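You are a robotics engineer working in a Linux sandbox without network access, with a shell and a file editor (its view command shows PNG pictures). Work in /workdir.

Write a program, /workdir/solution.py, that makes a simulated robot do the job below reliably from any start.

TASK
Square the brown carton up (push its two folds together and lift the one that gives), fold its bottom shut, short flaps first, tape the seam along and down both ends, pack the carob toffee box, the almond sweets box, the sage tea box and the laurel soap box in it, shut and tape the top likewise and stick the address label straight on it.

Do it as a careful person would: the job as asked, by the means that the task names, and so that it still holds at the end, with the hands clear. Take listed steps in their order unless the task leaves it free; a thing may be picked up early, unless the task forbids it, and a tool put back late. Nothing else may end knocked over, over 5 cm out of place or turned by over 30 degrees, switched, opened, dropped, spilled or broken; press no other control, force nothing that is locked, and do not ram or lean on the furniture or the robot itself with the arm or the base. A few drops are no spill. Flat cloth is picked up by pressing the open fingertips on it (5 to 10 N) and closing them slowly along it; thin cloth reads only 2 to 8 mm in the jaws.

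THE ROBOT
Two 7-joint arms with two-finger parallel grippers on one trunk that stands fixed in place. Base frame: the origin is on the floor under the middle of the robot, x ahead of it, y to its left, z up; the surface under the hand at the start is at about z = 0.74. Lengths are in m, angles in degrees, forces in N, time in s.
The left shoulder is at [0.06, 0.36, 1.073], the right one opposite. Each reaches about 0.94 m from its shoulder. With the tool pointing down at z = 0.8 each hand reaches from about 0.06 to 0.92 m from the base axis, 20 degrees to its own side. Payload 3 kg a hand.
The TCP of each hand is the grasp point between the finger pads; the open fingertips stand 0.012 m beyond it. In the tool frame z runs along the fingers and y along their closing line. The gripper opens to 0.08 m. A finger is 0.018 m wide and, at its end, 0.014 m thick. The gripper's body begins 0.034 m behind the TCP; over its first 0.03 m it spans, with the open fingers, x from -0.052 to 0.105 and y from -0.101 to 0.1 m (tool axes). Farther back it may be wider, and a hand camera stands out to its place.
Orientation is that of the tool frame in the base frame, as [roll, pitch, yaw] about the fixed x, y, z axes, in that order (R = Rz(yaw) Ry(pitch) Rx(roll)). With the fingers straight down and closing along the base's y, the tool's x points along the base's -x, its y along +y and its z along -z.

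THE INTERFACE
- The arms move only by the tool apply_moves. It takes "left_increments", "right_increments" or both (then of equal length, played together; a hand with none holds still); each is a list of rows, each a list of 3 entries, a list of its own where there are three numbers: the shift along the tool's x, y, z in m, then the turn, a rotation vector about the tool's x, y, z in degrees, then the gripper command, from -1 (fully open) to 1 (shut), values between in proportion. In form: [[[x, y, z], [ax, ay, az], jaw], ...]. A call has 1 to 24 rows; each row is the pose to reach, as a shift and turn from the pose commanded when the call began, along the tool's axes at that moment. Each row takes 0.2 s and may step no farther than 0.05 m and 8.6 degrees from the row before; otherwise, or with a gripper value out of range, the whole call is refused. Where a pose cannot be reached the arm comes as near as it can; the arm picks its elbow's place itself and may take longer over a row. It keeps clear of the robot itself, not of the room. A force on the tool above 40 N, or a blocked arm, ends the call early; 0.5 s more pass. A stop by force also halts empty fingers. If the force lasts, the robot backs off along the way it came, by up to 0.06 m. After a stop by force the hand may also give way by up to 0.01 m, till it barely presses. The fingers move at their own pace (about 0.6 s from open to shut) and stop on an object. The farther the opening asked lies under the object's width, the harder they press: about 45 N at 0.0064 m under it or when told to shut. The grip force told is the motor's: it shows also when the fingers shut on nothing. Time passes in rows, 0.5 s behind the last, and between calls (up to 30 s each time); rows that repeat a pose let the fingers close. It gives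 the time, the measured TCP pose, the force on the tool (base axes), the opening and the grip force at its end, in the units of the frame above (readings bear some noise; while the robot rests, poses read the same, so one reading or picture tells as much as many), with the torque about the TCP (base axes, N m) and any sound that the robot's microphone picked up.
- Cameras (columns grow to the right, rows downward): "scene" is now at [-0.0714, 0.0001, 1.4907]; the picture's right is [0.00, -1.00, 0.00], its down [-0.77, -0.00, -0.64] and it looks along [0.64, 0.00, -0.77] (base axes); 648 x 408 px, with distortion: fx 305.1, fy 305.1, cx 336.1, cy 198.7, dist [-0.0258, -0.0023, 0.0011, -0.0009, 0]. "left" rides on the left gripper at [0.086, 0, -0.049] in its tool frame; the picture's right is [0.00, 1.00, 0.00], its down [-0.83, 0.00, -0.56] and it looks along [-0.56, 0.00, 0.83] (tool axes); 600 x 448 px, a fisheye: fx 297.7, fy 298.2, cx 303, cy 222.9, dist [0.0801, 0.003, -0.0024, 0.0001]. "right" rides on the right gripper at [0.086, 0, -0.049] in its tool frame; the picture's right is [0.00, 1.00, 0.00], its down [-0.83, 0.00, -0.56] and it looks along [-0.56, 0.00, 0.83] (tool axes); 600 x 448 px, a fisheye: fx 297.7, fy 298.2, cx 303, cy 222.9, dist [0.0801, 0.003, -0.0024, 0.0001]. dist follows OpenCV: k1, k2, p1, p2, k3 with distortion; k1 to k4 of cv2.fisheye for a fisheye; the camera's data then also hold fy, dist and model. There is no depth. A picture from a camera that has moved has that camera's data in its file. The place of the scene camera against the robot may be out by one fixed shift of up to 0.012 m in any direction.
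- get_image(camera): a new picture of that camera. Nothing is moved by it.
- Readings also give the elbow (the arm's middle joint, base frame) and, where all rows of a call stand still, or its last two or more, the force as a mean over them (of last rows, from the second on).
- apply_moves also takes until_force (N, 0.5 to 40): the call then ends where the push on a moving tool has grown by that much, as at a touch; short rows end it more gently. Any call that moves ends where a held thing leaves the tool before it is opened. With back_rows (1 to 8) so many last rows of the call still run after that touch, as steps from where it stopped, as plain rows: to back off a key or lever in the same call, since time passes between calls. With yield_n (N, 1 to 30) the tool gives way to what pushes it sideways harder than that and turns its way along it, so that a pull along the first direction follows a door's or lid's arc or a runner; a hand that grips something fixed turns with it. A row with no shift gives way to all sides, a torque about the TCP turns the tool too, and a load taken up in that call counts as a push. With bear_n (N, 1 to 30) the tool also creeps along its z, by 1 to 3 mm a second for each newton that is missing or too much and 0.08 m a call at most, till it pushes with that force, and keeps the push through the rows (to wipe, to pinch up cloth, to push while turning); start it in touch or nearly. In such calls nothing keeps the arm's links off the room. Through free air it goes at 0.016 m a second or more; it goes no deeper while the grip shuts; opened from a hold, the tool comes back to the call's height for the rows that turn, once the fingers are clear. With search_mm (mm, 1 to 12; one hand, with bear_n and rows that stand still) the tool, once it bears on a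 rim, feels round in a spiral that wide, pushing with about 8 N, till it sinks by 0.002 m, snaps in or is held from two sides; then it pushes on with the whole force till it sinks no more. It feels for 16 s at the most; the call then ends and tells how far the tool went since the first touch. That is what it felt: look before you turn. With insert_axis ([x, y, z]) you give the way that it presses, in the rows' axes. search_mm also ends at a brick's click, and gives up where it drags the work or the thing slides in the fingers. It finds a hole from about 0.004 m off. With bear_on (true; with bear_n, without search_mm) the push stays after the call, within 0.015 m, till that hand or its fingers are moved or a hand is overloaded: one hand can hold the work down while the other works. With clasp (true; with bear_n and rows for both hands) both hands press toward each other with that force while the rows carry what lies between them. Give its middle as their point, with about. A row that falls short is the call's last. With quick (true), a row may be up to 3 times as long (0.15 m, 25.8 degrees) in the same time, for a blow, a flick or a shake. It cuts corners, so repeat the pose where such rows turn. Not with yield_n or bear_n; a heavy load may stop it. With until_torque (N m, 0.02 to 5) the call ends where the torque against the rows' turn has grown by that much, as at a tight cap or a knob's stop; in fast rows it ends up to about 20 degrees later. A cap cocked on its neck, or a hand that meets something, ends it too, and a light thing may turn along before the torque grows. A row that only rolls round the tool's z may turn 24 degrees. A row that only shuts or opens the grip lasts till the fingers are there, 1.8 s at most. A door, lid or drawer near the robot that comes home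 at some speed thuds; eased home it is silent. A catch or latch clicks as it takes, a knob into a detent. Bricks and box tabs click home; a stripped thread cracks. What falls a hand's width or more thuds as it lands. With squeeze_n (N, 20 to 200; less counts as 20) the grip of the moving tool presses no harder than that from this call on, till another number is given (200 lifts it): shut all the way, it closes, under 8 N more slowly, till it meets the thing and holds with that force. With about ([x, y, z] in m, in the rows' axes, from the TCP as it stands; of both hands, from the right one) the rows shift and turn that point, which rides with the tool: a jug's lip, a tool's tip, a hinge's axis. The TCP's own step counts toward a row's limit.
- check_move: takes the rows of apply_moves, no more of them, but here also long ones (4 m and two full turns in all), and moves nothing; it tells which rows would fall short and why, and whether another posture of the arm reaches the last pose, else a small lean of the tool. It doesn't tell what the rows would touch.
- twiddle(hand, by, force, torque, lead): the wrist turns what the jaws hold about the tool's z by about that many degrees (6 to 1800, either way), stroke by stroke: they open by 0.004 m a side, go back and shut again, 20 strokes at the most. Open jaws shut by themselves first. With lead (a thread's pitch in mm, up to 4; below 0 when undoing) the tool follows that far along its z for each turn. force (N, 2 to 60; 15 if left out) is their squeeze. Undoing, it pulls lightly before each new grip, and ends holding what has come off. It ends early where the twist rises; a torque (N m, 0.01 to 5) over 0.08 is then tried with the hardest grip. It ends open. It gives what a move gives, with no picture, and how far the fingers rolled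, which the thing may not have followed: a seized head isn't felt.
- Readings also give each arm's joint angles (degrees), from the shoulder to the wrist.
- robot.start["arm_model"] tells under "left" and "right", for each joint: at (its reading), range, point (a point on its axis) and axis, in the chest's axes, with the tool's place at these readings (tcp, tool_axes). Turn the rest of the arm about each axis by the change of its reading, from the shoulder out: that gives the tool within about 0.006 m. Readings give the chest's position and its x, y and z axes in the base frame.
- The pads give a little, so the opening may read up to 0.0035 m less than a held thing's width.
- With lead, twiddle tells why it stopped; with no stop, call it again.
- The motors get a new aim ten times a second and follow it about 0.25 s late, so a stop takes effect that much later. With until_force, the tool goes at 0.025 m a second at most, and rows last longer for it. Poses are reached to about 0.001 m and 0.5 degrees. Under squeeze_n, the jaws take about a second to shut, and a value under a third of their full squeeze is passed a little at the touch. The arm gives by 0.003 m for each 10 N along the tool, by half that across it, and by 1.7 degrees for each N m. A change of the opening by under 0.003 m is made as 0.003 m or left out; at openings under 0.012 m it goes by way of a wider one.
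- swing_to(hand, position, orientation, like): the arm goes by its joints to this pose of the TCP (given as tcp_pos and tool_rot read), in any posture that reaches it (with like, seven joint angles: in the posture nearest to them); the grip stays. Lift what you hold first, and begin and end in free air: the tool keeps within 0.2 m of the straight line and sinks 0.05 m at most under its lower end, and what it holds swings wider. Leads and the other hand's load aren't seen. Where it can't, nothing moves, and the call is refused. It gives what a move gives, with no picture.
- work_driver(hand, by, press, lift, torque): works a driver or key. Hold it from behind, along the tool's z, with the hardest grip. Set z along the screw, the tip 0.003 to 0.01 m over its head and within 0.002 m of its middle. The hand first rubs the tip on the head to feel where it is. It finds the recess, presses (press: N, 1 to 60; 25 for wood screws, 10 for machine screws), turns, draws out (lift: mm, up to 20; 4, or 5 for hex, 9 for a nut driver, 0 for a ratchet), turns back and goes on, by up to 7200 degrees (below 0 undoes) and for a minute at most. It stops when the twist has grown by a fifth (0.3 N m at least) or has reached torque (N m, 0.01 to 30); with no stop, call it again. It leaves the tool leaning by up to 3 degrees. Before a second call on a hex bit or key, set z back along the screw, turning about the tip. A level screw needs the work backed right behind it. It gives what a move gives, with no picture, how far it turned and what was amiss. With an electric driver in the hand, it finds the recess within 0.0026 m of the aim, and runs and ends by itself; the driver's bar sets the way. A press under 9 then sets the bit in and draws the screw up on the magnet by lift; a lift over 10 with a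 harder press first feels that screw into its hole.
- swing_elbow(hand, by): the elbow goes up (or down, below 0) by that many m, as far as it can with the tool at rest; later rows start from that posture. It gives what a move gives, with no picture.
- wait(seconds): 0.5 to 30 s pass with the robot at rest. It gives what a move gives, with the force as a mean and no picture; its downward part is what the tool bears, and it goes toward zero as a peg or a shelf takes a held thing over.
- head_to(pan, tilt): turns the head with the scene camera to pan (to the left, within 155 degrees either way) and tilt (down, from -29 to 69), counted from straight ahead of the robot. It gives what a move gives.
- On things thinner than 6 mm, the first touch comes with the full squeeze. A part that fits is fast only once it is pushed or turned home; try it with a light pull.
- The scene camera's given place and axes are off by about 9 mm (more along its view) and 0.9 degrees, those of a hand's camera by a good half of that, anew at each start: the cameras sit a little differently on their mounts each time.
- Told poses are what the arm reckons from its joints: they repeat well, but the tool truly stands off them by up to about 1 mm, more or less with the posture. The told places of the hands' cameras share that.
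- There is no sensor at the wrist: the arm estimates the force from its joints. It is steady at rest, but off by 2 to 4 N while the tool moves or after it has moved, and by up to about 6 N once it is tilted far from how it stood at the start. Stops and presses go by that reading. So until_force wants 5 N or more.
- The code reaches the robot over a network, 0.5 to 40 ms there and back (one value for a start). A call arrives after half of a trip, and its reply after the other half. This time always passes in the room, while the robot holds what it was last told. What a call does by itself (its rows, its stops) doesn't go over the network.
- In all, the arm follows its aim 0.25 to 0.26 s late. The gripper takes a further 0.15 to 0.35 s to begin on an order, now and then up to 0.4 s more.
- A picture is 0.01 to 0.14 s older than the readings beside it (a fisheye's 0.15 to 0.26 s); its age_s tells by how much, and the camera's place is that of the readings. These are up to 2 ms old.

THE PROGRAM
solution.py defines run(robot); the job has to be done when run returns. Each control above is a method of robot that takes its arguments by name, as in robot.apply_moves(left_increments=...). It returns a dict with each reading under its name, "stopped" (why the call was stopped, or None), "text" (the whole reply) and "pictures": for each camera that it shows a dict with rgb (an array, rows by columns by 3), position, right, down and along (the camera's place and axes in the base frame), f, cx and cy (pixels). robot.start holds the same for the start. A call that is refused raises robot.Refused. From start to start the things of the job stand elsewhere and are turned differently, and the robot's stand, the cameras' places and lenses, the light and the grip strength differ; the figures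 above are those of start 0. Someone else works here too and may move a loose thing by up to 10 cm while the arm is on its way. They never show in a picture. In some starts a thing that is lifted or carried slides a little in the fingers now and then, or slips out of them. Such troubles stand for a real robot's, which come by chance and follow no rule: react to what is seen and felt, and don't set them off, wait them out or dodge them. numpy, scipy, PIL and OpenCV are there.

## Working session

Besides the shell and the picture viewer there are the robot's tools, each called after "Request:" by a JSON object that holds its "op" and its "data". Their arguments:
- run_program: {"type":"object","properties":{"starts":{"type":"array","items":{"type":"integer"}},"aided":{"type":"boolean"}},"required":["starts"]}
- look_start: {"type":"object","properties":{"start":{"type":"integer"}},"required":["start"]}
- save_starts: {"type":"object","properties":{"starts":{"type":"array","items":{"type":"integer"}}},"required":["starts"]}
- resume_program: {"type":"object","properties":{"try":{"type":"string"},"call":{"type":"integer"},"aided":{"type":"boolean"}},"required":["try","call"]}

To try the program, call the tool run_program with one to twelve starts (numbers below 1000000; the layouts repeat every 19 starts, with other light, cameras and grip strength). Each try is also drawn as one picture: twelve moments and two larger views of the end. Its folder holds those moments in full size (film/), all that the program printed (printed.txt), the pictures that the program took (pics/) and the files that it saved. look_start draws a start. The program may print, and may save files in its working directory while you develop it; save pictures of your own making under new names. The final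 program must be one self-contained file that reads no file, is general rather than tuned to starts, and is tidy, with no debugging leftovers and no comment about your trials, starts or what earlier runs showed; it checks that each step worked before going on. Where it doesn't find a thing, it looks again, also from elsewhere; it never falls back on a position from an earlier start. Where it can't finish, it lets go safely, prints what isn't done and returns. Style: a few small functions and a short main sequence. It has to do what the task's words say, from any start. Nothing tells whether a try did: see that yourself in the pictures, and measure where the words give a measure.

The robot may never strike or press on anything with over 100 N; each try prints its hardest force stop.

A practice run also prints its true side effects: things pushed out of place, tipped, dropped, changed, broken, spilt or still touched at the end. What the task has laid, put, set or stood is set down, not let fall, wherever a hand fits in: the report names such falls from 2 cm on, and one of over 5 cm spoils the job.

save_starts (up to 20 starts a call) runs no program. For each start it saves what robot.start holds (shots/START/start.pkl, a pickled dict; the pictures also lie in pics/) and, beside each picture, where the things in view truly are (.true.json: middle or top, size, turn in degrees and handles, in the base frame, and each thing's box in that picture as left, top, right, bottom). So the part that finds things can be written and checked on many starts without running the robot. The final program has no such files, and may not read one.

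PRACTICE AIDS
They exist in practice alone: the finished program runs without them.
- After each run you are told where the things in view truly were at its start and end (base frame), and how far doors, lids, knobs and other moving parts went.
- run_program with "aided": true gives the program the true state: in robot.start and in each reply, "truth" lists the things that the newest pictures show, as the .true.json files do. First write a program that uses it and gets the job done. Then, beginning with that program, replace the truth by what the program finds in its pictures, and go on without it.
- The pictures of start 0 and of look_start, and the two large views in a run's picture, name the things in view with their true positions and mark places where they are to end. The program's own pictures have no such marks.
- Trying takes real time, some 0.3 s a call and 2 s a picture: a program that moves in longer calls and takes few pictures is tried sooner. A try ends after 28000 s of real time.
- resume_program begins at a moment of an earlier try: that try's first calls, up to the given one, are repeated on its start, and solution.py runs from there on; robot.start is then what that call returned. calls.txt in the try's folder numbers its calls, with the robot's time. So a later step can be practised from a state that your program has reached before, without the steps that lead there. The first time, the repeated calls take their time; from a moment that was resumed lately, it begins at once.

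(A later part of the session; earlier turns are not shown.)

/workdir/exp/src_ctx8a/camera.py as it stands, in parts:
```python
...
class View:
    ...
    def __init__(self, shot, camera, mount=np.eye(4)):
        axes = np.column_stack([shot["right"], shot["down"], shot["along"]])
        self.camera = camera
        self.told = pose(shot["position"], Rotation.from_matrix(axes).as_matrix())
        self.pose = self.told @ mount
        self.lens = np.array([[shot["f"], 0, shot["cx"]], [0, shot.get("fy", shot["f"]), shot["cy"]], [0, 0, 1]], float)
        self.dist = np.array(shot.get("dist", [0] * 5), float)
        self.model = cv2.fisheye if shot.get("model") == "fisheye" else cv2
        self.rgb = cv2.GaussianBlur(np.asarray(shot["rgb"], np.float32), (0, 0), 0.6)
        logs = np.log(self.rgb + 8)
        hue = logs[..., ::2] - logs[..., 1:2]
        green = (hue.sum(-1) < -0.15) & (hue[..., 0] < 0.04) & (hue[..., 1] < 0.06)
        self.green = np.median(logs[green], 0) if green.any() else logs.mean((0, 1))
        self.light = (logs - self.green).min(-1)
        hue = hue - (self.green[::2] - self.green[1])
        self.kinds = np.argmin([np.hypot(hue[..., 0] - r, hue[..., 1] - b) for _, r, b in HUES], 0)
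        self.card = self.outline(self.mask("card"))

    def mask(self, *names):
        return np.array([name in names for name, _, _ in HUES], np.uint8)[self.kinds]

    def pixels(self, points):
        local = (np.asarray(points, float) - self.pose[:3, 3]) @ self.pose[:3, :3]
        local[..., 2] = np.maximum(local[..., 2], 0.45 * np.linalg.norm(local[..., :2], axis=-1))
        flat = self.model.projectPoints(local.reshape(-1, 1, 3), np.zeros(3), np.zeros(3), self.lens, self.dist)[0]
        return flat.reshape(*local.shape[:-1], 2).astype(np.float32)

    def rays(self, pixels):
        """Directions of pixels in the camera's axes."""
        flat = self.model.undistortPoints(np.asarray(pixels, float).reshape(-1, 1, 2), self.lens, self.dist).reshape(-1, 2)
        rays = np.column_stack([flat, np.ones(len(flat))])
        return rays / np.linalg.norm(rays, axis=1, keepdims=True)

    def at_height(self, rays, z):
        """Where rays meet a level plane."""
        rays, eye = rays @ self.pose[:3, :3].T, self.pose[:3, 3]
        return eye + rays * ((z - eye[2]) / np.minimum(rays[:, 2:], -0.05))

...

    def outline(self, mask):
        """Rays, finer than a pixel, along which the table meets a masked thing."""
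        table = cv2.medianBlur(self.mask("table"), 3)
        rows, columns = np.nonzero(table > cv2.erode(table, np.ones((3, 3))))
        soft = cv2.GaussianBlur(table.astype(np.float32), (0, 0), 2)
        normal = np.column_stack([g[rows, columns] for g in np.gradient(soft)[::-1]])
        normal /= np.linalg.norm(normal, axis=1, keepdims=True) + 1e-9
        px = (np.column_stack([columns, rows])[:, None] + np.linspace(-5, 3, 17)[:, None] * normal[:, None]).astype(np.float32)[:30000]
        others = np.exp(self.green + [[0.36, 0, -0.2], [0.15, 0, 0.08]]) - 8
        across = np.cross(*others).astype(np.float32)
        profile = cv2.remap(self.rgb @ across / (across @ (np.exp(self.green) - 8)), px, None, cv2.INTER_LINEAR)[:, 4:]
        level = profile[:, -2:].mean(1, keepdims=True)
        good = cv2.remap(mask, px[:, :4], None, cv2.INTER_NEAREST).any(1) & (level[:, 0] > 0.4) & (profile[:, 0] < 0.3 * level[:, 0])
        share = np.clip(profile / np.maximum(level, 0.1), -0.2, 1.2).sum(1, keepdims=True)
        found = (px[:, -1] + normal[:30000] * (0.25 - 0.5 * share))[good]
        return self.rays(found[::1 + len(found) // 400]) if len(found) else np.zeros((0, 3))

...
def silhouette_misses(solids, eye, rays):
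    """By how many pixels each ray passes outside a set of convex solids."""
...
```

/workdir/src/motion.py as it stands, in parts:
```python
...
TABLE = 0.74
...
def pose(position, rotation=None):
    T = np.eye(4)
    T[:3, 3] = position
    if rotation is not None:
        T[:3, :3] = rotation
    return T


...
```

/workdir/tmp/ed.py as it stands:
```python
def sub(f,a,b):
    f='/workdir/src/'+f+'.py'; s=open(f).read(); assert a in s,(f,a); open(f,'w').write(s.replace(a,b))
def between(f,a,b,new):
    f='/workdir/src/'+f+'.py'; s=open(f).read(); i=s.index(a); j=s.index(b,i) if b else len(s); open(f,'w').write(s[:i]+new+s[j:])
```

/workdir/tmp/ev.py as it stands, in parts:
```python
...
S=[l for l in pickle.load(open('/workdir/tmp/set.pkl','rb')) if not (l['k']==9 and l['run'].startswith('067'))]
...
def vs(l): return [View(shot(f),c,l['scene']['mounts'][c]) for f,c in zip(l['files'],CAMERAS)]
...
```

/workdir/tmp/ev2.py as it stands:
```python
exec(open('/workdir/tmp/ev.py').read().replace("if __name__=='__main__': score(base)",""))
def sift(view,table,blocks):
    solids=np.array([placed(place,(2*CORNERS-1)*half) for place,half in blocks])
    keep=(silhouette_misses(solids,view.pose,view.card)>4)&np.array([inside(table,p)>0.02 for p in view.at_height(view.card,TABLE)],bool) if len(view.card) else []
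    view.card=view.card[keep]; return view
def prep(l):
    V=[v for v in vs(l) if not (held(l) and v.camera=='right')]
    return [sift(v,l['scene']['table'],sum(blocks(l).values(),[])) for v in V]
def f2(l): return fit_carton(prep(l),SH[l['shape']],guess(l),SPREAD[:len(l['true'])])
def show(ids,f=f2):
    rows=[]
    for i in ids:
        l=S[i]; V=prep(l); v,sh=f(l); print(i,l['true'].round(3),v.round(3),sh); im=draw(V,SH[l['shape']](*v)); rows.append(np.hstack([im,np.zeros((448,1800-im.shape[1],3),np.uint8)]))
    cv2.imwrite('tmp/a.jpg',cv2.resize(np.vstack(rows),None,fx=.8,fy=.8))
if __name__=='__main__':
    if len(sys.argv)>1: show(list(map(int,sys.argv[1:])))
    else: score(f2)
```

```bash
cd /workdir && cat src/job.py
```

```text
CARRY = 0.97
BOTTOM_UP, TOP_UP = partial(standing, ON_FLAPS, 0), partial(standing, ON_BOTTOM, 90)
UPRIGHT, SPLAYED, CREASED = (90, 0, 0, 0, 0), (90, -48, 0, -48, 0), (90, -46, 30, -46, 30)
HALF_SHUT, FOLDED, SHUT = (90, -46, 55, -46, 55), (90, 44, 86, 44, 86), (90, 90, 90, 90, 90)


def set_down(scene, steps, jaw, height, force):
    """Lowers what a hand holds till it stands, and lets go of it."""
    arms, hand = scene.arms, scene.holder
    arms.play(steps[:-1])
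    arms.glide(hand, CREEP, steps[-1][hand], until_force=force)
    scene.hold()
    arms.play(releasing(hand, arms.aimed[hand], jaw, height))
    arms.settle()


def put_on_table(scene):
    """Puts the held box or tape gun at its place."""
    name, hand = scene.held, scene.holder
    scene.places[name] = scene.homes[name]
    grips = box_grips(scene.places[name]) if name in BOXES else [scene.places[name] @ GRIP]
    courses = [lowering(hand, hovering(grip, -0.001), CARRY) for grip in grips]
    set_down(scene, courses[scene.arms.ready(*courses)], 0.078 if name in BOXES else 0.05, 0.9, 10)
    scene.find(name, scene.view(hand))


def let_go(scene):
    """After a mishap the hands back off and put down what they still hold."""
    if scene.held in scene.homes and scene.arms.width(scene.holder) < 0.012:
        scene.hold()
    scene.arms.back_off(scene.holder)
    if scene.held in scene.homes:
        put_on_table(scene)
    scene.arms.withdraw()


def insist(step, scene, *given):
    """Makes a step, and makes it again after a mishap."""
    for tries in range(4):
        try:
            if tries:
                let_go(scene)
            return step(scene, *given)
        except Failed as trouble:
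            print(trouble)
    raise GivenUp


def free_box(scene, name):
    """Slides a box away from whatever leaves the hand no room to take it."""
    arms = scene.arms
    for _ in range(3):
        if grip_room(blocks_without(arms, name), scene.places[name]) > 0.008:
            return
        shift, yaws = choose_nudge(arms, scene.table, name, scene.places[name])
        ways = [(hand, yaw) for hand in HANDS for yaw in yaws]
        hand, yaw = ways[scene.at_thing(name, lambda: [nudging(hand, scene.places[name], shift, yaw) for hand, yaw in ways])]
        arms.play(nudging(hand, scene.places[name], shift, yaw))
        arms.settle()
        scene.find(name, scene.view(hand))


def take_box(scene, name, goal):
    """Picks a box up, if possible so that the hand can go straight on to a goal."""
    def picking(hand, k):
        grip = box_grips(scene.places[name])[k]
        return grasping(hand, grip, 0.078) + lifting(hand, grip, CARRY)

    arms = scene.arms
    if name not in arms.blocks:
        scene.find(name)
    free_box(scene, name)
    ways = [(hand, k, lowering(hand, goal, CARRY)) for hand in HANDS for k in (0, 1)]
    direct = [(hand, k, rest) for hand, k, rest in ways if arms.plan(picking(hand, k) + rest, [name, "carton"])[0] > 0]
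    ways = direct or [(hand, k, []) for hand, k, rest in ways if arms.plan(rest, [name, "carton"])[0] > 0]
    check(ways, f"no hand can bring the {name} to its place")
    hand, k, _ = ways[scene.at_thing(name, lambda: [picking(hand, k) + rest for hand, k, rest in ways])]
    arms.play(picking(hand, k)[:-2], squeeze_n=20)
    check(abs(arms.width(hand) - BOXES[name][1]) < 0.006, f"the {name} is not in the hand")
    scene.hold(name, hand)
    scene.homes[name] = scene.places[name]
    arms.play(picking(hand, k)[-2:])


def park_box(scene, name):
    spots = parking_spots(scene.arms, scene.table, name, scene.needed, scene.bench)
    spot = next((B for B in spots[:30] if scene.arms.plan(lowering("left", box_grips(B)[1], CARRY), [name])[0] > 0), None)
    check(spot is not None, f"there is no room for the {name}")
    take_box(scene, name, box_grips(spot)[1])
    scene.homes[name] = spot
    put_on_table(scene)


def clear_boxes(scene):
    """Parks the boxes that stand where the carton or the hands are to go."""
    blocks = scene.arms.blocks
    for name in sorted(set(BOXES) & set(blocks), key=lambda name: -grip_room(blocks_without(scene.arms, name), scene.places[name])):
        if clearance(scene.needed, blocks[name]) < 0.012:
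            insist(park_box, scene, name)


def work(scene, courses, *states, goal=None, play=Arms.play):
    """Goes through one of some courses on the carton, then looks whether it is in one of the states that this leads to or as it was."""
    clear_boxes(scene)
    steps = scene.at_carton(courses)
    before = scene.shape, scene.angles
    scene.expect(scene.carton, before, *states)
    play(scene.arms, steps)
    scene.arms.settle()
    scene.expect(scene.carton if goal is None else goal, *states, before)
    scene.look()


def look_around(scene):
    scene.survey()
    scene.calibrate()
    scene.survey()


def choose_places(scene):
    """The weaker the jaws, the farther the tape gun has to lean back to press on a wall without prying them open."""
    arms = scene.arms
    arms.play(way("right", EASY, arms.aimed["right"], jaw=0), squeeze_n=200)
    arms.settle()
    lean = np.interp(arms.reading["right_gripper_force"], [24, 28, 33], [-32, -22, 0])
    scene.bench, scene.lean = choose_bench(arms, scene.table, scene.places, lean)


def lay_out(scene):
    """Makes room, and drags the flat carton to where both hands can work on it."""
    arms = scene.arms
    goal, route = choose_opening(arms, scene.table, scene.carton, scene.bench), []
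    for _ in range(7):
        if len(route) < 2 or not close(scene.carton, route[0], 0.03, 10):
            route = [scene.carton] if close(scene.carton, goal, 0.012, 4) else choose_route(arms, scene.table, scene.carton, goal)
            scene.needed = needed_room(route, scene.bench)
        if len(route) == 1:
            return
        route = route[1:]
        work(scene, lambda: drags(scene.carton, route[0]), (lying, [2]), goal=route[0])
    raise Failed("the carton does not follow the hands")


def roll(arms, steps):
    """Rolls the carton over, with the hands as much closer together as it takes to feel a firm hold."""
    def squeeze():
        return (arms.force("right") - arms.force("left")) @ line / 2

    line = unit(steps[3]["right"][:3, 3] - steps[3]["left"][:3, 3])
    arms.play(steps[:3])
    rest = squeeze()
    arms.play(steps[3:4])
    closer = np.clip((13 + rest - squeeze()) / 4000, 0, 0.004) * line
    arms.play([{**step, "left": shifted(step["left"], closer), "right": shifted(step["right"], -closer)} for step in steps[3:]])


def rim(scene):
    return at_level(scene.carton, BOTTOM_RIM if scene.shape is BOTTOM_UP else TOP_RIM)


def bring_to_bench(scene):
    for _ in range(3):
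        if close(scene.carton, scene.bench, 0.012, 4) and abs(scene.angles[0] - 90) < 5:
            return
        work(scene, lambda: [both(carrying, rim(scene), at_level(scene.bench, rim(scene)[2, 3]))], (scene.shape, UPRIGHT),
             goal=scene.bench, play=partial(Arms.play, squeeze_n=20))
    raise Failed("the carton does not follow the hands")


def square_up(scene):
    """Opens the flat carton into a tube and stands that bottom up."""
    for _ in range(7):
        if scene.shape is BOTTOM_UP:
            return bring_to_bench(scene)
        if scene.angles[0] < 15:
            work(scene, lambda: [opening(scene.carton)], (lying, [24]), (lying, [50]))
        elif scene.angles[0] < 63:
            work(scene, lambda: [overbending(scene.carton, scene.angles[0])], (lying, [76]), (lying, [50]))
        else:
            work(scene, lambda: standing_up(scene.carton, scene.angles[0]), (BOTTOM_UP, UPRIGHT), play=roll)
    raise Failed("the carton does not stay square")


def turn_over(scene):
    for _ in range(5):
        if scene.shape is TOP_UP:
            return bring_to_bench(scene)
        quarter = int(scene.shape is on_end)
        state, goal = [((on_end, ()), scene.bench @ pose(-0.035 * X)), ((TOP_UP, UPRIGHT), scene.bench)][quarter]
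        work(scene, lambda: turning_over(scene.carton, scene.bench, quarter), state, goal=goal, play=roll)
    raise Failed("the carton does not turn over")


def splay(scene):
    work(scene, lambda: [both(splaying, rim(scene))], (scene.shape, SPLAYED))
    check(max(scene.angles[1::2]) < -30, "the long flaps do not stay out of the way")


def fold_short_flaps(scene):
    if scene.shape is BOTTOM_UP:
        work(scene, lambda: [both(creasing, rim(scene))], (scene.shape, CREASED))
    work(scene, lambda: [both(short_folding, rim(scene), 0.014 if scene.shape is BOTTOM_UP else 0.005)], (scene.shape, HALF_SHUT))
    check(min(scene.angles[2::2]) > 35 and abs(scene.angles[0] - 90) < 8, "the short flaps do not stay folded")


def fold_long_flaps(scene):
    work(scene, lambda: [long_folding(rim(scene), 96 if scene.shape is BOTTOM_UP else 91)], (scene.shape, FOLDED))
    check(min(scene.angles[1::2]) > 25, "the long flaps do not stay folded")


class Strip:
    """Leads the tape gun over the carton and feels with its roller where the walls and the top really are."""

    def __init__(self, arms, C, lean, grip):
        self.arms, self.C, self.lean, self.grip, self.rest = arms, C, lean, grip, None

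    def play(self, *stages):
        for stage in stages:
            self.arms.play(taping(self.C, self.lean, self.grip)[stage])

    def roller(self):
        return placed(self.arms.aimed["right"] @ np.linalg.inv(self.grip), ROLLER)

    def senses(self):
        return np.r_[self.arms.force("right") / 1.5, np.array(self.arms.reading["right_torque"]) / 0.12, self.arms.width("right")]

    def push(self, normal):
        """The push on the roller, from force and torque; weak jaws that give way to it count as more of it."""
        normal, change = self.C[:3, :3] @ normal, self.senses() - self.rest
        each = np.r_[normal / 1.5, np.cross(self.roller() - self.arms.aimed["right"][:3, 3], normal) / 0.12]
        return change[:6] @ each / (each @ each) + 4000 * change[6]

    def feel(self, step, done, place):
        """Steps on till something is felt, and takes the roller to be at a place along that way then."""
        for _ in range(20):
            if done():
                axis = np.abs(unit(step))
                self.C = self.C @ pose(axis * (placed(np.linalg.inv(self.C), self.roller()) - place))
                return
            self.arms.play(way("right", CREEP, shifted(self.arms.aimed["right"], self.C[:3, :3] @ step)))
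        raise Failed("the tape gun does not meet the carton")

    def press(self, normal, stage):
        """Presses the roller on an end and rolls along that, then presses harder till tape is heard to come off the roll."""
        self.rest = self.senses()
        self.feel(-0.002 * normal, lambda: self.push(normal) > 6.5, 0.11 * normal)
        self.arms.heard = ""
        self.play(stage)
        if "rip" not in self.arms.heard:
            self.feel(-0.002 * normal, lambda: "rip" in self.arms.heard or self.push(normal) > 12, 0.11 * normal)
        return "rip" in self.arms.heard

    def lay(self):
        height = self.C[2, 3]
        self.play("near", "before")
        check(self.press(-X, "up"), "the tape does not stick")
        self.play("rim")
        self.feel(0.004 * Z, lambda: self.push(-X) < 3.5, 0.015)
        self.play("onto")
        self.rest = self.senses()
        self.feel(-0.0015 * Z, lambda: self.push(Z) > 6, 0.0115)
        longer = self.C[2, 3] - height
        self.C, self.grip = self.C @ pose([np.sin(np.radians(10 - self.lean)) * longer, 0, -longer]), pose(-longer * X) @ self.grip
        self.play("start", "along", "over")
        down = self.press(X, "down")
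        self.play("cut", "away")
        check(down, "the tape does not go down the end")


def take_gun(scene):
    arms = scene.arms
    if "tape gun" not in arms.blocks:
        scene.find("tape gun")
    scene.at_thing("tape gun", lambda: [taking_gun(scene.places["tape gun"])])
    steps = taking_gun(scene.places["tape gun"])
    arms.play(steps[:-2], squeeze_n=200)
    check(0.018 < arms.width("right") < 0.026, "the tape gun is not in the hand")
    scene.hold("tape gun", "right", GRIP)
    scene.homes.setdefault("tape gun", scene.places["tape gun"])
    arms.play(steps[-2:])


def tape(scene):
    take_gun(scene)
    scene.at_carton(lambda: [sum(taping(rim(scene), scene.lean, scene.grip).values(), [])])
    Strip(scene.arms, rim(scene), scene.lean, scene.grip).lay()
    scene.expect(scene.carton, (scene.shape, SHUT), (scene.shape, FOLDED))
    scene.arms.settle()
    scene.look()
    check(min(scene.angles[1::2]) > 80, "the tape does not hold the flaps down")


def return_gun(scene):
    if not scene.held:
        scene.find("tape gun")
        if close(scene.places["tape gun"], scene.homes["tape gun"], 0.045, 25):
            return
        take_gun(scene)
    put_on_table(scene)


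def pack_box(scene, name, end, under):
    def course():
        goal = at_level(scene.carton, max(0.8, TABLE + 0.01 + under + BOXES[name][2])) @ pose([end * 0.042, 0, 0], aim(-Z, -end * X))
        return lowering(scene.holder or "left", goal, CARRY)

    if name not in scene.arms.blocks:
        scene.find(name)
    if (np.abs(placed(np.linalg.inv(scene.carton), scene.places[name][:3, 3])[:2]) < [LONG, WIDE]).all():
        return scene.arms.blocks.pop(name)
    take_box(scene, name, course()[-1]["left"])
    set_down(scene, scene.at_carton(lambda: [course()]), 0.062, CARRY, 25)


def pack(scene):
    scene.arms.withdraw()
    stacks = {1: 0, -1: 0}
    for name, end in zip(BOXES, (1, -1, 1, -1)):
        insist(pack_box, scene, name, end, stacks[end])
        stacks[end] += BOXES[name][2]


def take_label(scene):
    arms = scene.arms
    grips = [grip for grip in LABEL_GRIPS if any(arms.plan(sticking(F, grip), ["carton"])[0] > 0 for F in label_spots(scene.carton))]
    check(grips, "the hands cannot bring the label to the carton")
    grip = grips[scene.at_thing("label", lambda: [peeling(scene.places["label"], grip) for grip in grips])]
    arms.play(peeling(scene.places["label"], grip), squeeze_n=20)
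    scene.hold("address label", "left", grip)


def stick_label(scene):
    if not scene.held:
        take_label(scene)
    steps = scene.at_carton(lambda: [sticking(F, scene.grip) for F in label_spots(scene.carton)])
    scene.arms.play(steps)
    scene.hold()
    scene.arms.settle()
    scene.look()
    view = scene.view("right")
    found = [(F, match_label(view, F)) for F in label_spots(scene.carton)]
    check(any(L is not None and close(L, F, 0.025, 6) for F, L in found), "the label does not sit straight on the carton")


STEPS = [look_around, choose_places, lay_out, square_up, splay, fold_short_flaps, fold_long_flaps, tape, return_gun, turn_over,
         splay, pack, fold_short_flaps, fold_long_flaps, tape, return_gun, stick_label]
```

```bash
cd /workdir && cat > tmp/k1.py <<'EOF'
exec(open('/workdir/tmp/ev2.py').read().split("if __name__")[0])
COL=np.array([(0,160,0),(128,128,128),(128,128,128),(128,128,128),(0,140,200),(0,80,255),(0,0,255),(0,0,255),(0,0,90),(255,0,255),(255,0,0),(0,255,200)],np.uint8)
rows=[]
for i,c in ((83,0),(9,0),(34,0),(23,2)):
    v=vs(S[i])[c]; im=np.clip(v.rgb[:,:,::-1]*1.5,0,255).astype(np.uint8).copy()
    for p in v.pixels(v.pose[:3,3]+v.card@v.pose[:3,:3].T): cv2.circle(im,tuple(p.round().astype(int)),1,(0,0,255),-1)
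    rows.append(np.hstack([cv2.resize(im,(600,448)),cv2.resize(COL[v.kinds],(600,448))]))
cv2.imwrite('tmp/a.jpg',np.vstack([np.hstack(rows[:2]),np.hstack(rows[2:])])[::1,::1])
EOF
OMP_NUM_THREADS=1 python3 tmp/k1.py
```

```text
Traceback (most recent call last):
  File "/workdir/tmp/k1.py", line 1, in <module>
    exec(open('/workdir/tmp/ev2.py').read().split("if __name__")[0])
    ~~~~^^^^^^^^^^^^^^^^^^^^^^^^^^^^^^^^^^^^^^^^^^^^^^^^^^^^^^^^^^^^
  File "<string>", line 1
    exec(open('/workdir/tmp/ev.py').read().replace("
                                                   ^
SyntaxError: unterminated string literal (detected at line 1)
```

View /workdir/tmp/a.jpg

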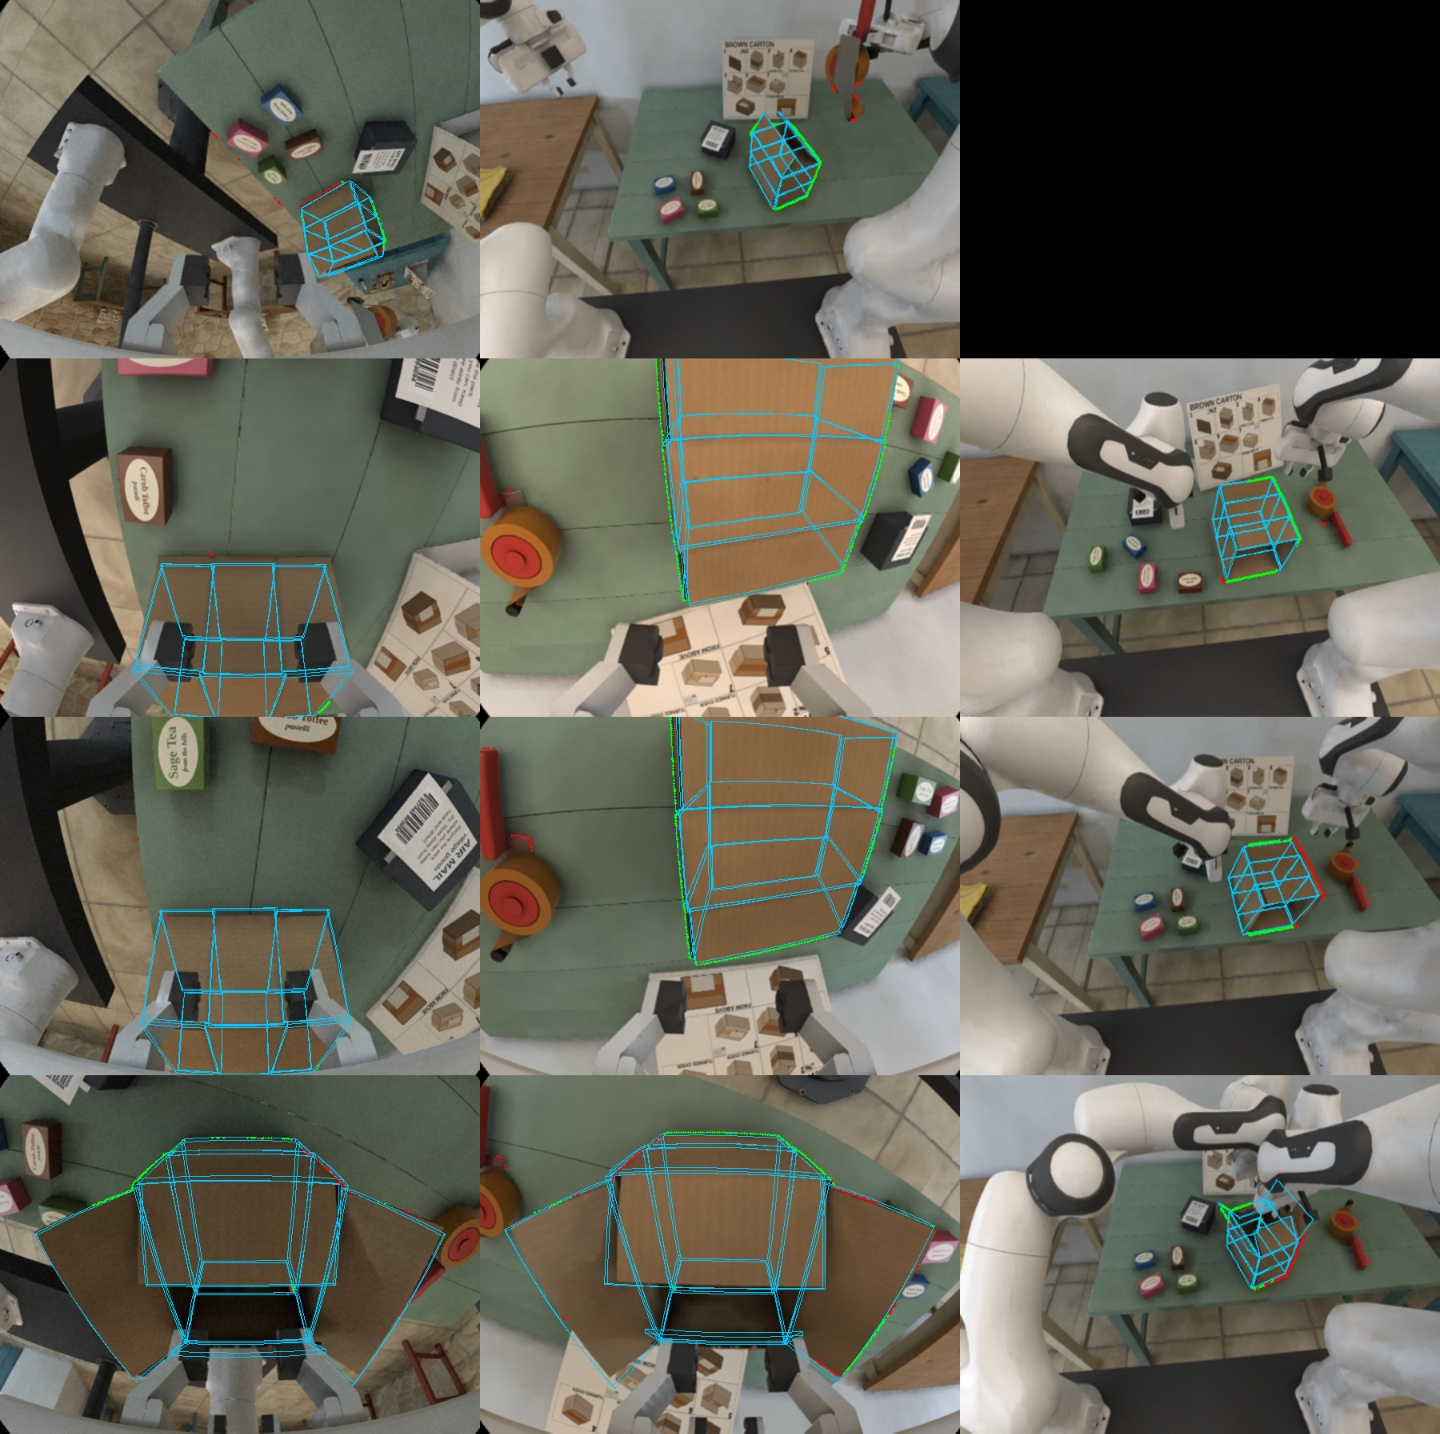

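```bash
cd /workdir && sed -i "1s/.*/exec(open('\/workdir\/tmp\/ev2.py').read().rsplit('\\\\nif __name__',1)[0])/" tmp/k1.py && head -1 tmp/k1.py && OMP_NUM_THREADS=1 python3 tmp/k1.py && python3 -c "
import cv2; a=cv2.imread('tmp/a.jpg'); cv2.imwrite('tmp/a.jpg',cv2.resize(a,None,fx=.7,fy=.7))"
```

```text
exec(open('/workdir/tmp/ev2.py').read().rsplit('\nif __name__',1)[0])
```

View /workdir/tmp/a.jpg

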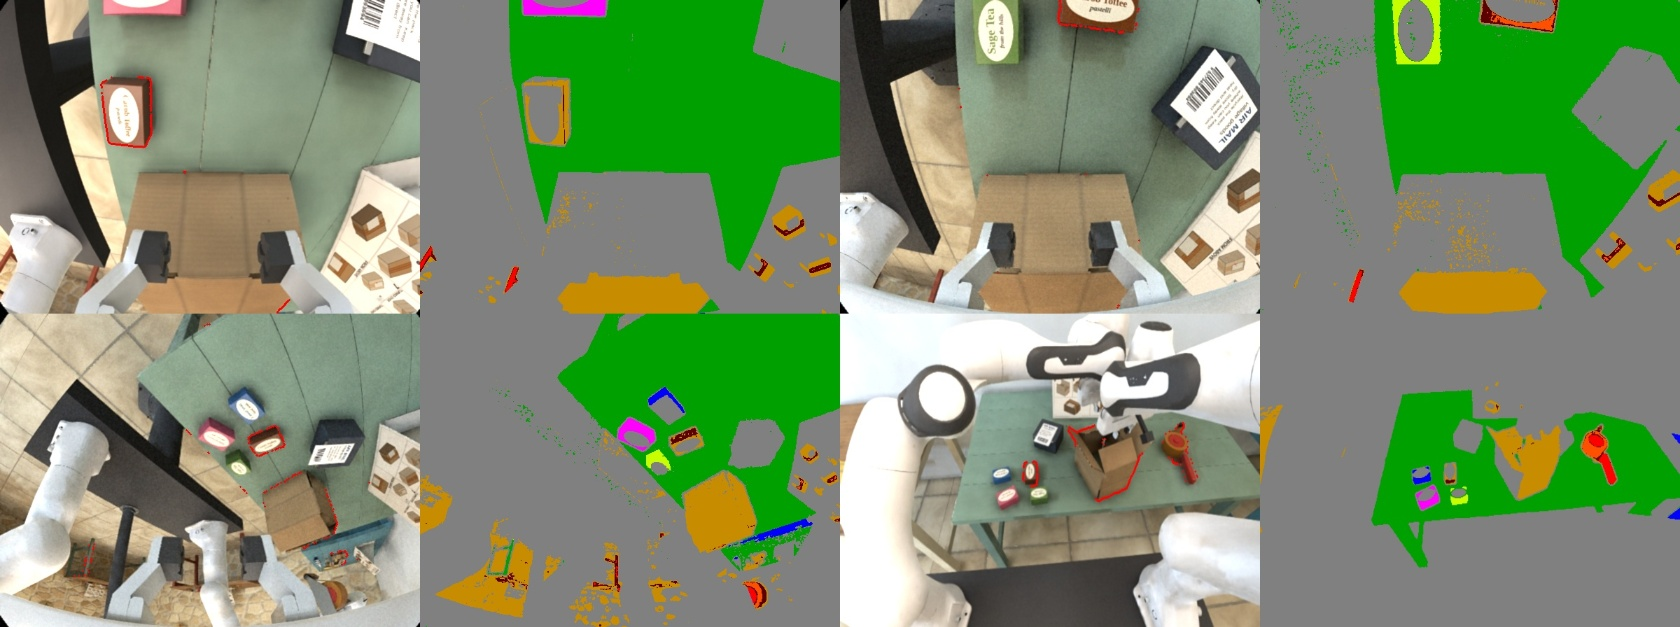

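```bash
cd /workdir && cat > tmp/k2.py <<'EOF'
exec(open('/workdir/tmp/ev2.py').read().rsplit('\nif __name__',1)[0])
# for all table borders: hue just inside, labelled by whether on the true carton silhouette
P=[];N=[]
for l in S[::3]:
    t=np.nan_to_num(l['true'],nan=88)
    try: v0,sh=f2(l)
    except Exception as e: continue
    sol=SH[l['shape']](*v0)
    for v in vs(l):
        table=cv2.medianBlur(v.mask('table'),3); rows,cols=np.nonzero(table>cv2.erode(table,np.ones((3,3))))
        soft=cv2.GaussianBlur(table.astype(np.float32),(0,0),2); n=np.column_stack([g[rows,cols] for g in np.gradient(soft)[::-1]]); n/=np.linalg.norm(n,axis=1,keepdims=True)+1e-9
        p=np.column_stack([cols,rows]).astype(float); k=np.arange(0,len(p),5); p,n=p[k],n[k]
        if len(p)<2: continue
        q=(p-4*n).astype(np.float32)[:,None]; c=cv2.remap(cv2.GaussianBlur(v.rgb,(0,0),1),q,None,cv2.INTER_LINEAR)[:,0]; logs=np.log(c+8)-v.green
        f=np.column_stack([logs[:,0]-logs[:,1],logs[:,2]-logs[:,1],logs[:,1]])
        r=v.rays(p); m=silhouette_misses(sol,v.pose,r); near=np.hypot(*(v.at_height(r,TABLE+.05)[:,:2]-t[:2]).T)<.33
        P.append(f[np.abs(m)<3]); N.append(f[near&(np.abs(m)>8)])
P,N=np.vstack(P),np.vstack(N); np.savez('tmp/hue.npz',P=P,N=N)
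def plot(a,b,ra,rb):
    im=np.zeros((500,600,3),np.float32)
    for D,ch in ((P,1),(N,2)):
        H=np.histogram2d(D[:,b],D[:,a],(250,300),(rb,ra))[0]; im[:,:,ch]=cv2.resize(np.clip(np.log1p(H)*110,0,255),(600,500),interpolation=0)
    im=im.astype(np.uint8).copy()
    for x in np.arange(-1,1,.1):
        X_=int((x-ra[0])/(ra[1]-ra[0])*600); cv2.line(im,(X_,0),(X_,500),(90,60,60)); cv2.putText(im,'%.1f'%x,(X_,12),0,.4,(255,255,255))
    for y in np.arange(-2,2,.1 if b==1 else .25):
        Y_=int((y-rb[0])/(rb[1]-rb[0])*500); cv2.line(im,(0,Y_),(600,Y_),(90,60,60)); cv2.putText(im,'%.2f'%y,(0,Y_),0,.4,(255,255,255))
    return im
cv2.imwrite('tmp/a.jpg',np.hstack([plot(0,1,(-.2,.8),(-.5,.4)),plot(0,2,(-.2,.8),(-2,1))]))
EOF
OMP_NUM_THREADS=1 python3 tmp/k2.py
```

```text
(no output)
```

View /workdir/tmp/a.jpg

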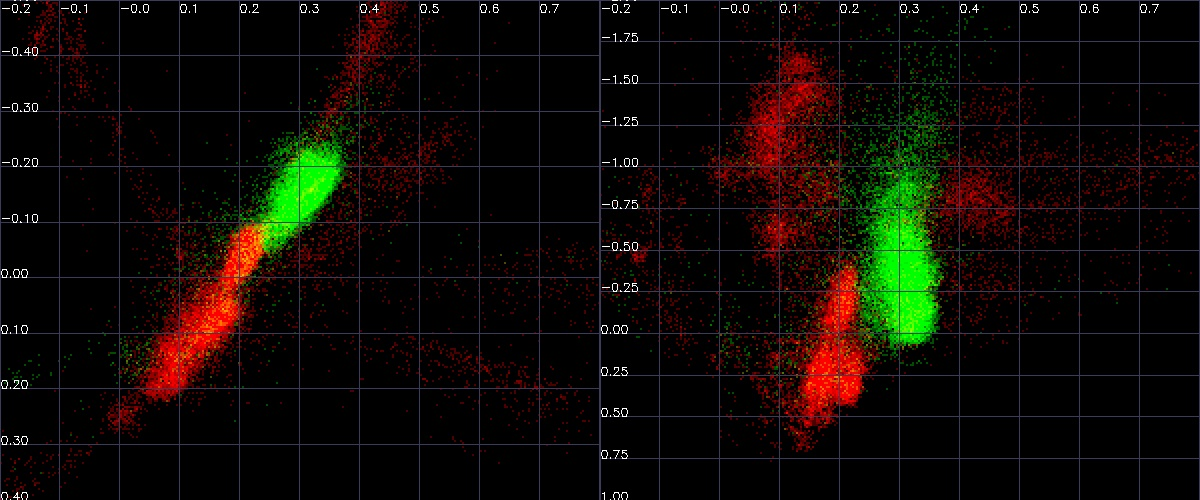

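```bash
cd /workdir && cat > tmp/e.py <<'EOF'
exec(open('tmp/ed.py').read())
sub('camera','self.card = self.outline(self.mask("card"))','self.card = self.outline(hue)')
sub('camera','''    def outline(self, mask):
        """Rays, finer than a pixel, along which the table meets a masked thing."""''','''    def outline(self, hue):
        """Rays, finer than a pixel, along which the table meets card."""''')
sub('camera','''        good = cv2.remap(mask, px[:, :4], None, cv2.INTER_NEAREST).any(1) & (level''','''        within = cv2.remap(hue, px[:, :4], None, cv2.INTER_LINEAR).mean(1)
        good = (np.hypot(*(within - [0.31, -0.15]).T) < 0.108) & (level''')
EOF
python3 tmp/e.py && head -20 tmp/lib.py && OMP_NUM_THREADS=1 python3 tmp/ev2.py
```

```text
import json,glob,pickle,sys,os
exec(open('/workdir/src/motion.py').read()); exec(open('/workdir/src/reach.py').read()); exec(open('/workdir/src/camera.py').read()); exec(open('/workdir/src/arms.py').read())
np.set_printoptions(precision=4,suppress=True,linewidth=180)
def shot(png):
    d=json.load(open(png[:-4]+'.json')); d['rgb']=cv2.imread(png)[:,:,::-1].copy(); return d
def view(png): return View(shot(png),png[:-4].split('_')[-1])
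def ortho(v,o,ex,ey,xr,yr,res=.0005,grid=.02):
    xs=np.arange(xr[0],xr[1],res); ys=np.arange(yr[1],yr[0],-res)
    P=np.asarray(o)+xs[None,:,None]*np.asarray(ex)+ys[:,None,None]*np.asarray(ey)
    im=cv2.remap(v.rgb,v.pixels(P),None,cv2.INTER_LINEAR).astype(np.uint8)[:,:,::-1].copy()
    if grid:
        ov=im.copy()
        for g in np.arange(np.ceil(xr[0]/grid),xr[1]/grid):
            c=int(round((g*grid-xr[0])/res)); cv2.line(ov,(c,0),(c,im.shape[0]),(255,255,0),1); cv2.putText(im,'%d'%round(g*grid*1000),(c+2,10),0,.35,(0,255,255),1);cv2.putText(ov,'%d'%round(g*grid*1000),(c+2,10),0,.35,(0,255,255),1)
        for g in np.arange(np.ceil(yr[0]/grid),yr[1]/grid):
            c=int(round((yr[1]-g*grid)/res)); cv2.line(ov,(0,c),(im.shape[1],c),(255,255,0),1); cv2.putText(im,'%d'%round(g*grid*1000),(2,c-2),0,.35,(0,255,255),1);cv2.putText(ov,'%d'%round(g*grid*1000),(2,c-2),0,.35,(0,255,255),1)
        im=cv2.addWeighted(im,.75,ov,.25,0)
    return im
def lastrun(): return sorted(glob.glob('/workdir/runs/*'))[-1]
def runpics(d=None,pat=''): return [f for f in sorted(glob.glob((d or lastrun())+'/pics/*'+pat+'.png')) if '/000_' not in f]
flat   n28 mean [0.6 0.1 0.5] sd [4.8 0.7 2.5] max [25.   1.7 13.3] share [0.09 0.77 0.87]
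lying  n42 mean [ 0.1 -0.9 -0.3] sd [1.6 1.7 0.5] max [4.8 3.9 1.8] share [0.57 0.69 0.89]
bottom n82 mean [0.6 0.2 0.1] sd [1.6 1.7 0.6] max [4.9 3.8 1.9] share [0.59 0.72 0.88]
tape   n35 mean [4.2 1.8 0.4] sd [2.9 4.  0.8] max [8.4 8.4 1.8] share [0.57 0.68 0.83]
top    n12 mean [ 0.9 -0.2  0.3] sd [0.7 0.6 0.3] max [2.1 1.1 0.8] share [0.84 0.85 0.93]
worst [(124, 'start7', 2, 25, 0, 13, 0.09), (42, 'start0', 7, 4, 8, 1, 0.92), (34, 'start0', 7, 5, 8, 2, 0.83), (30, 'start0', 7, 5, 8, 1, 0.88), (40, 'start0', 7, 5, 8, 1, 0.9), (36, 'start0', 7, 5, 8, 1, 0.87), (46, 'start0', 7, 4, 8, 1, 0.8), (44, 'start0', 7, 5, 8, 1, 0.83)]
low [(124, 'start7', 2, 0.09), (32, 'start0', 7, 0.57), (8, 'start0', 3, 0.57), (10, 'start0', 3, 0.58), (33, 'start0', 7, 0.58), (23, 'start0', 5, 0.59)]
```

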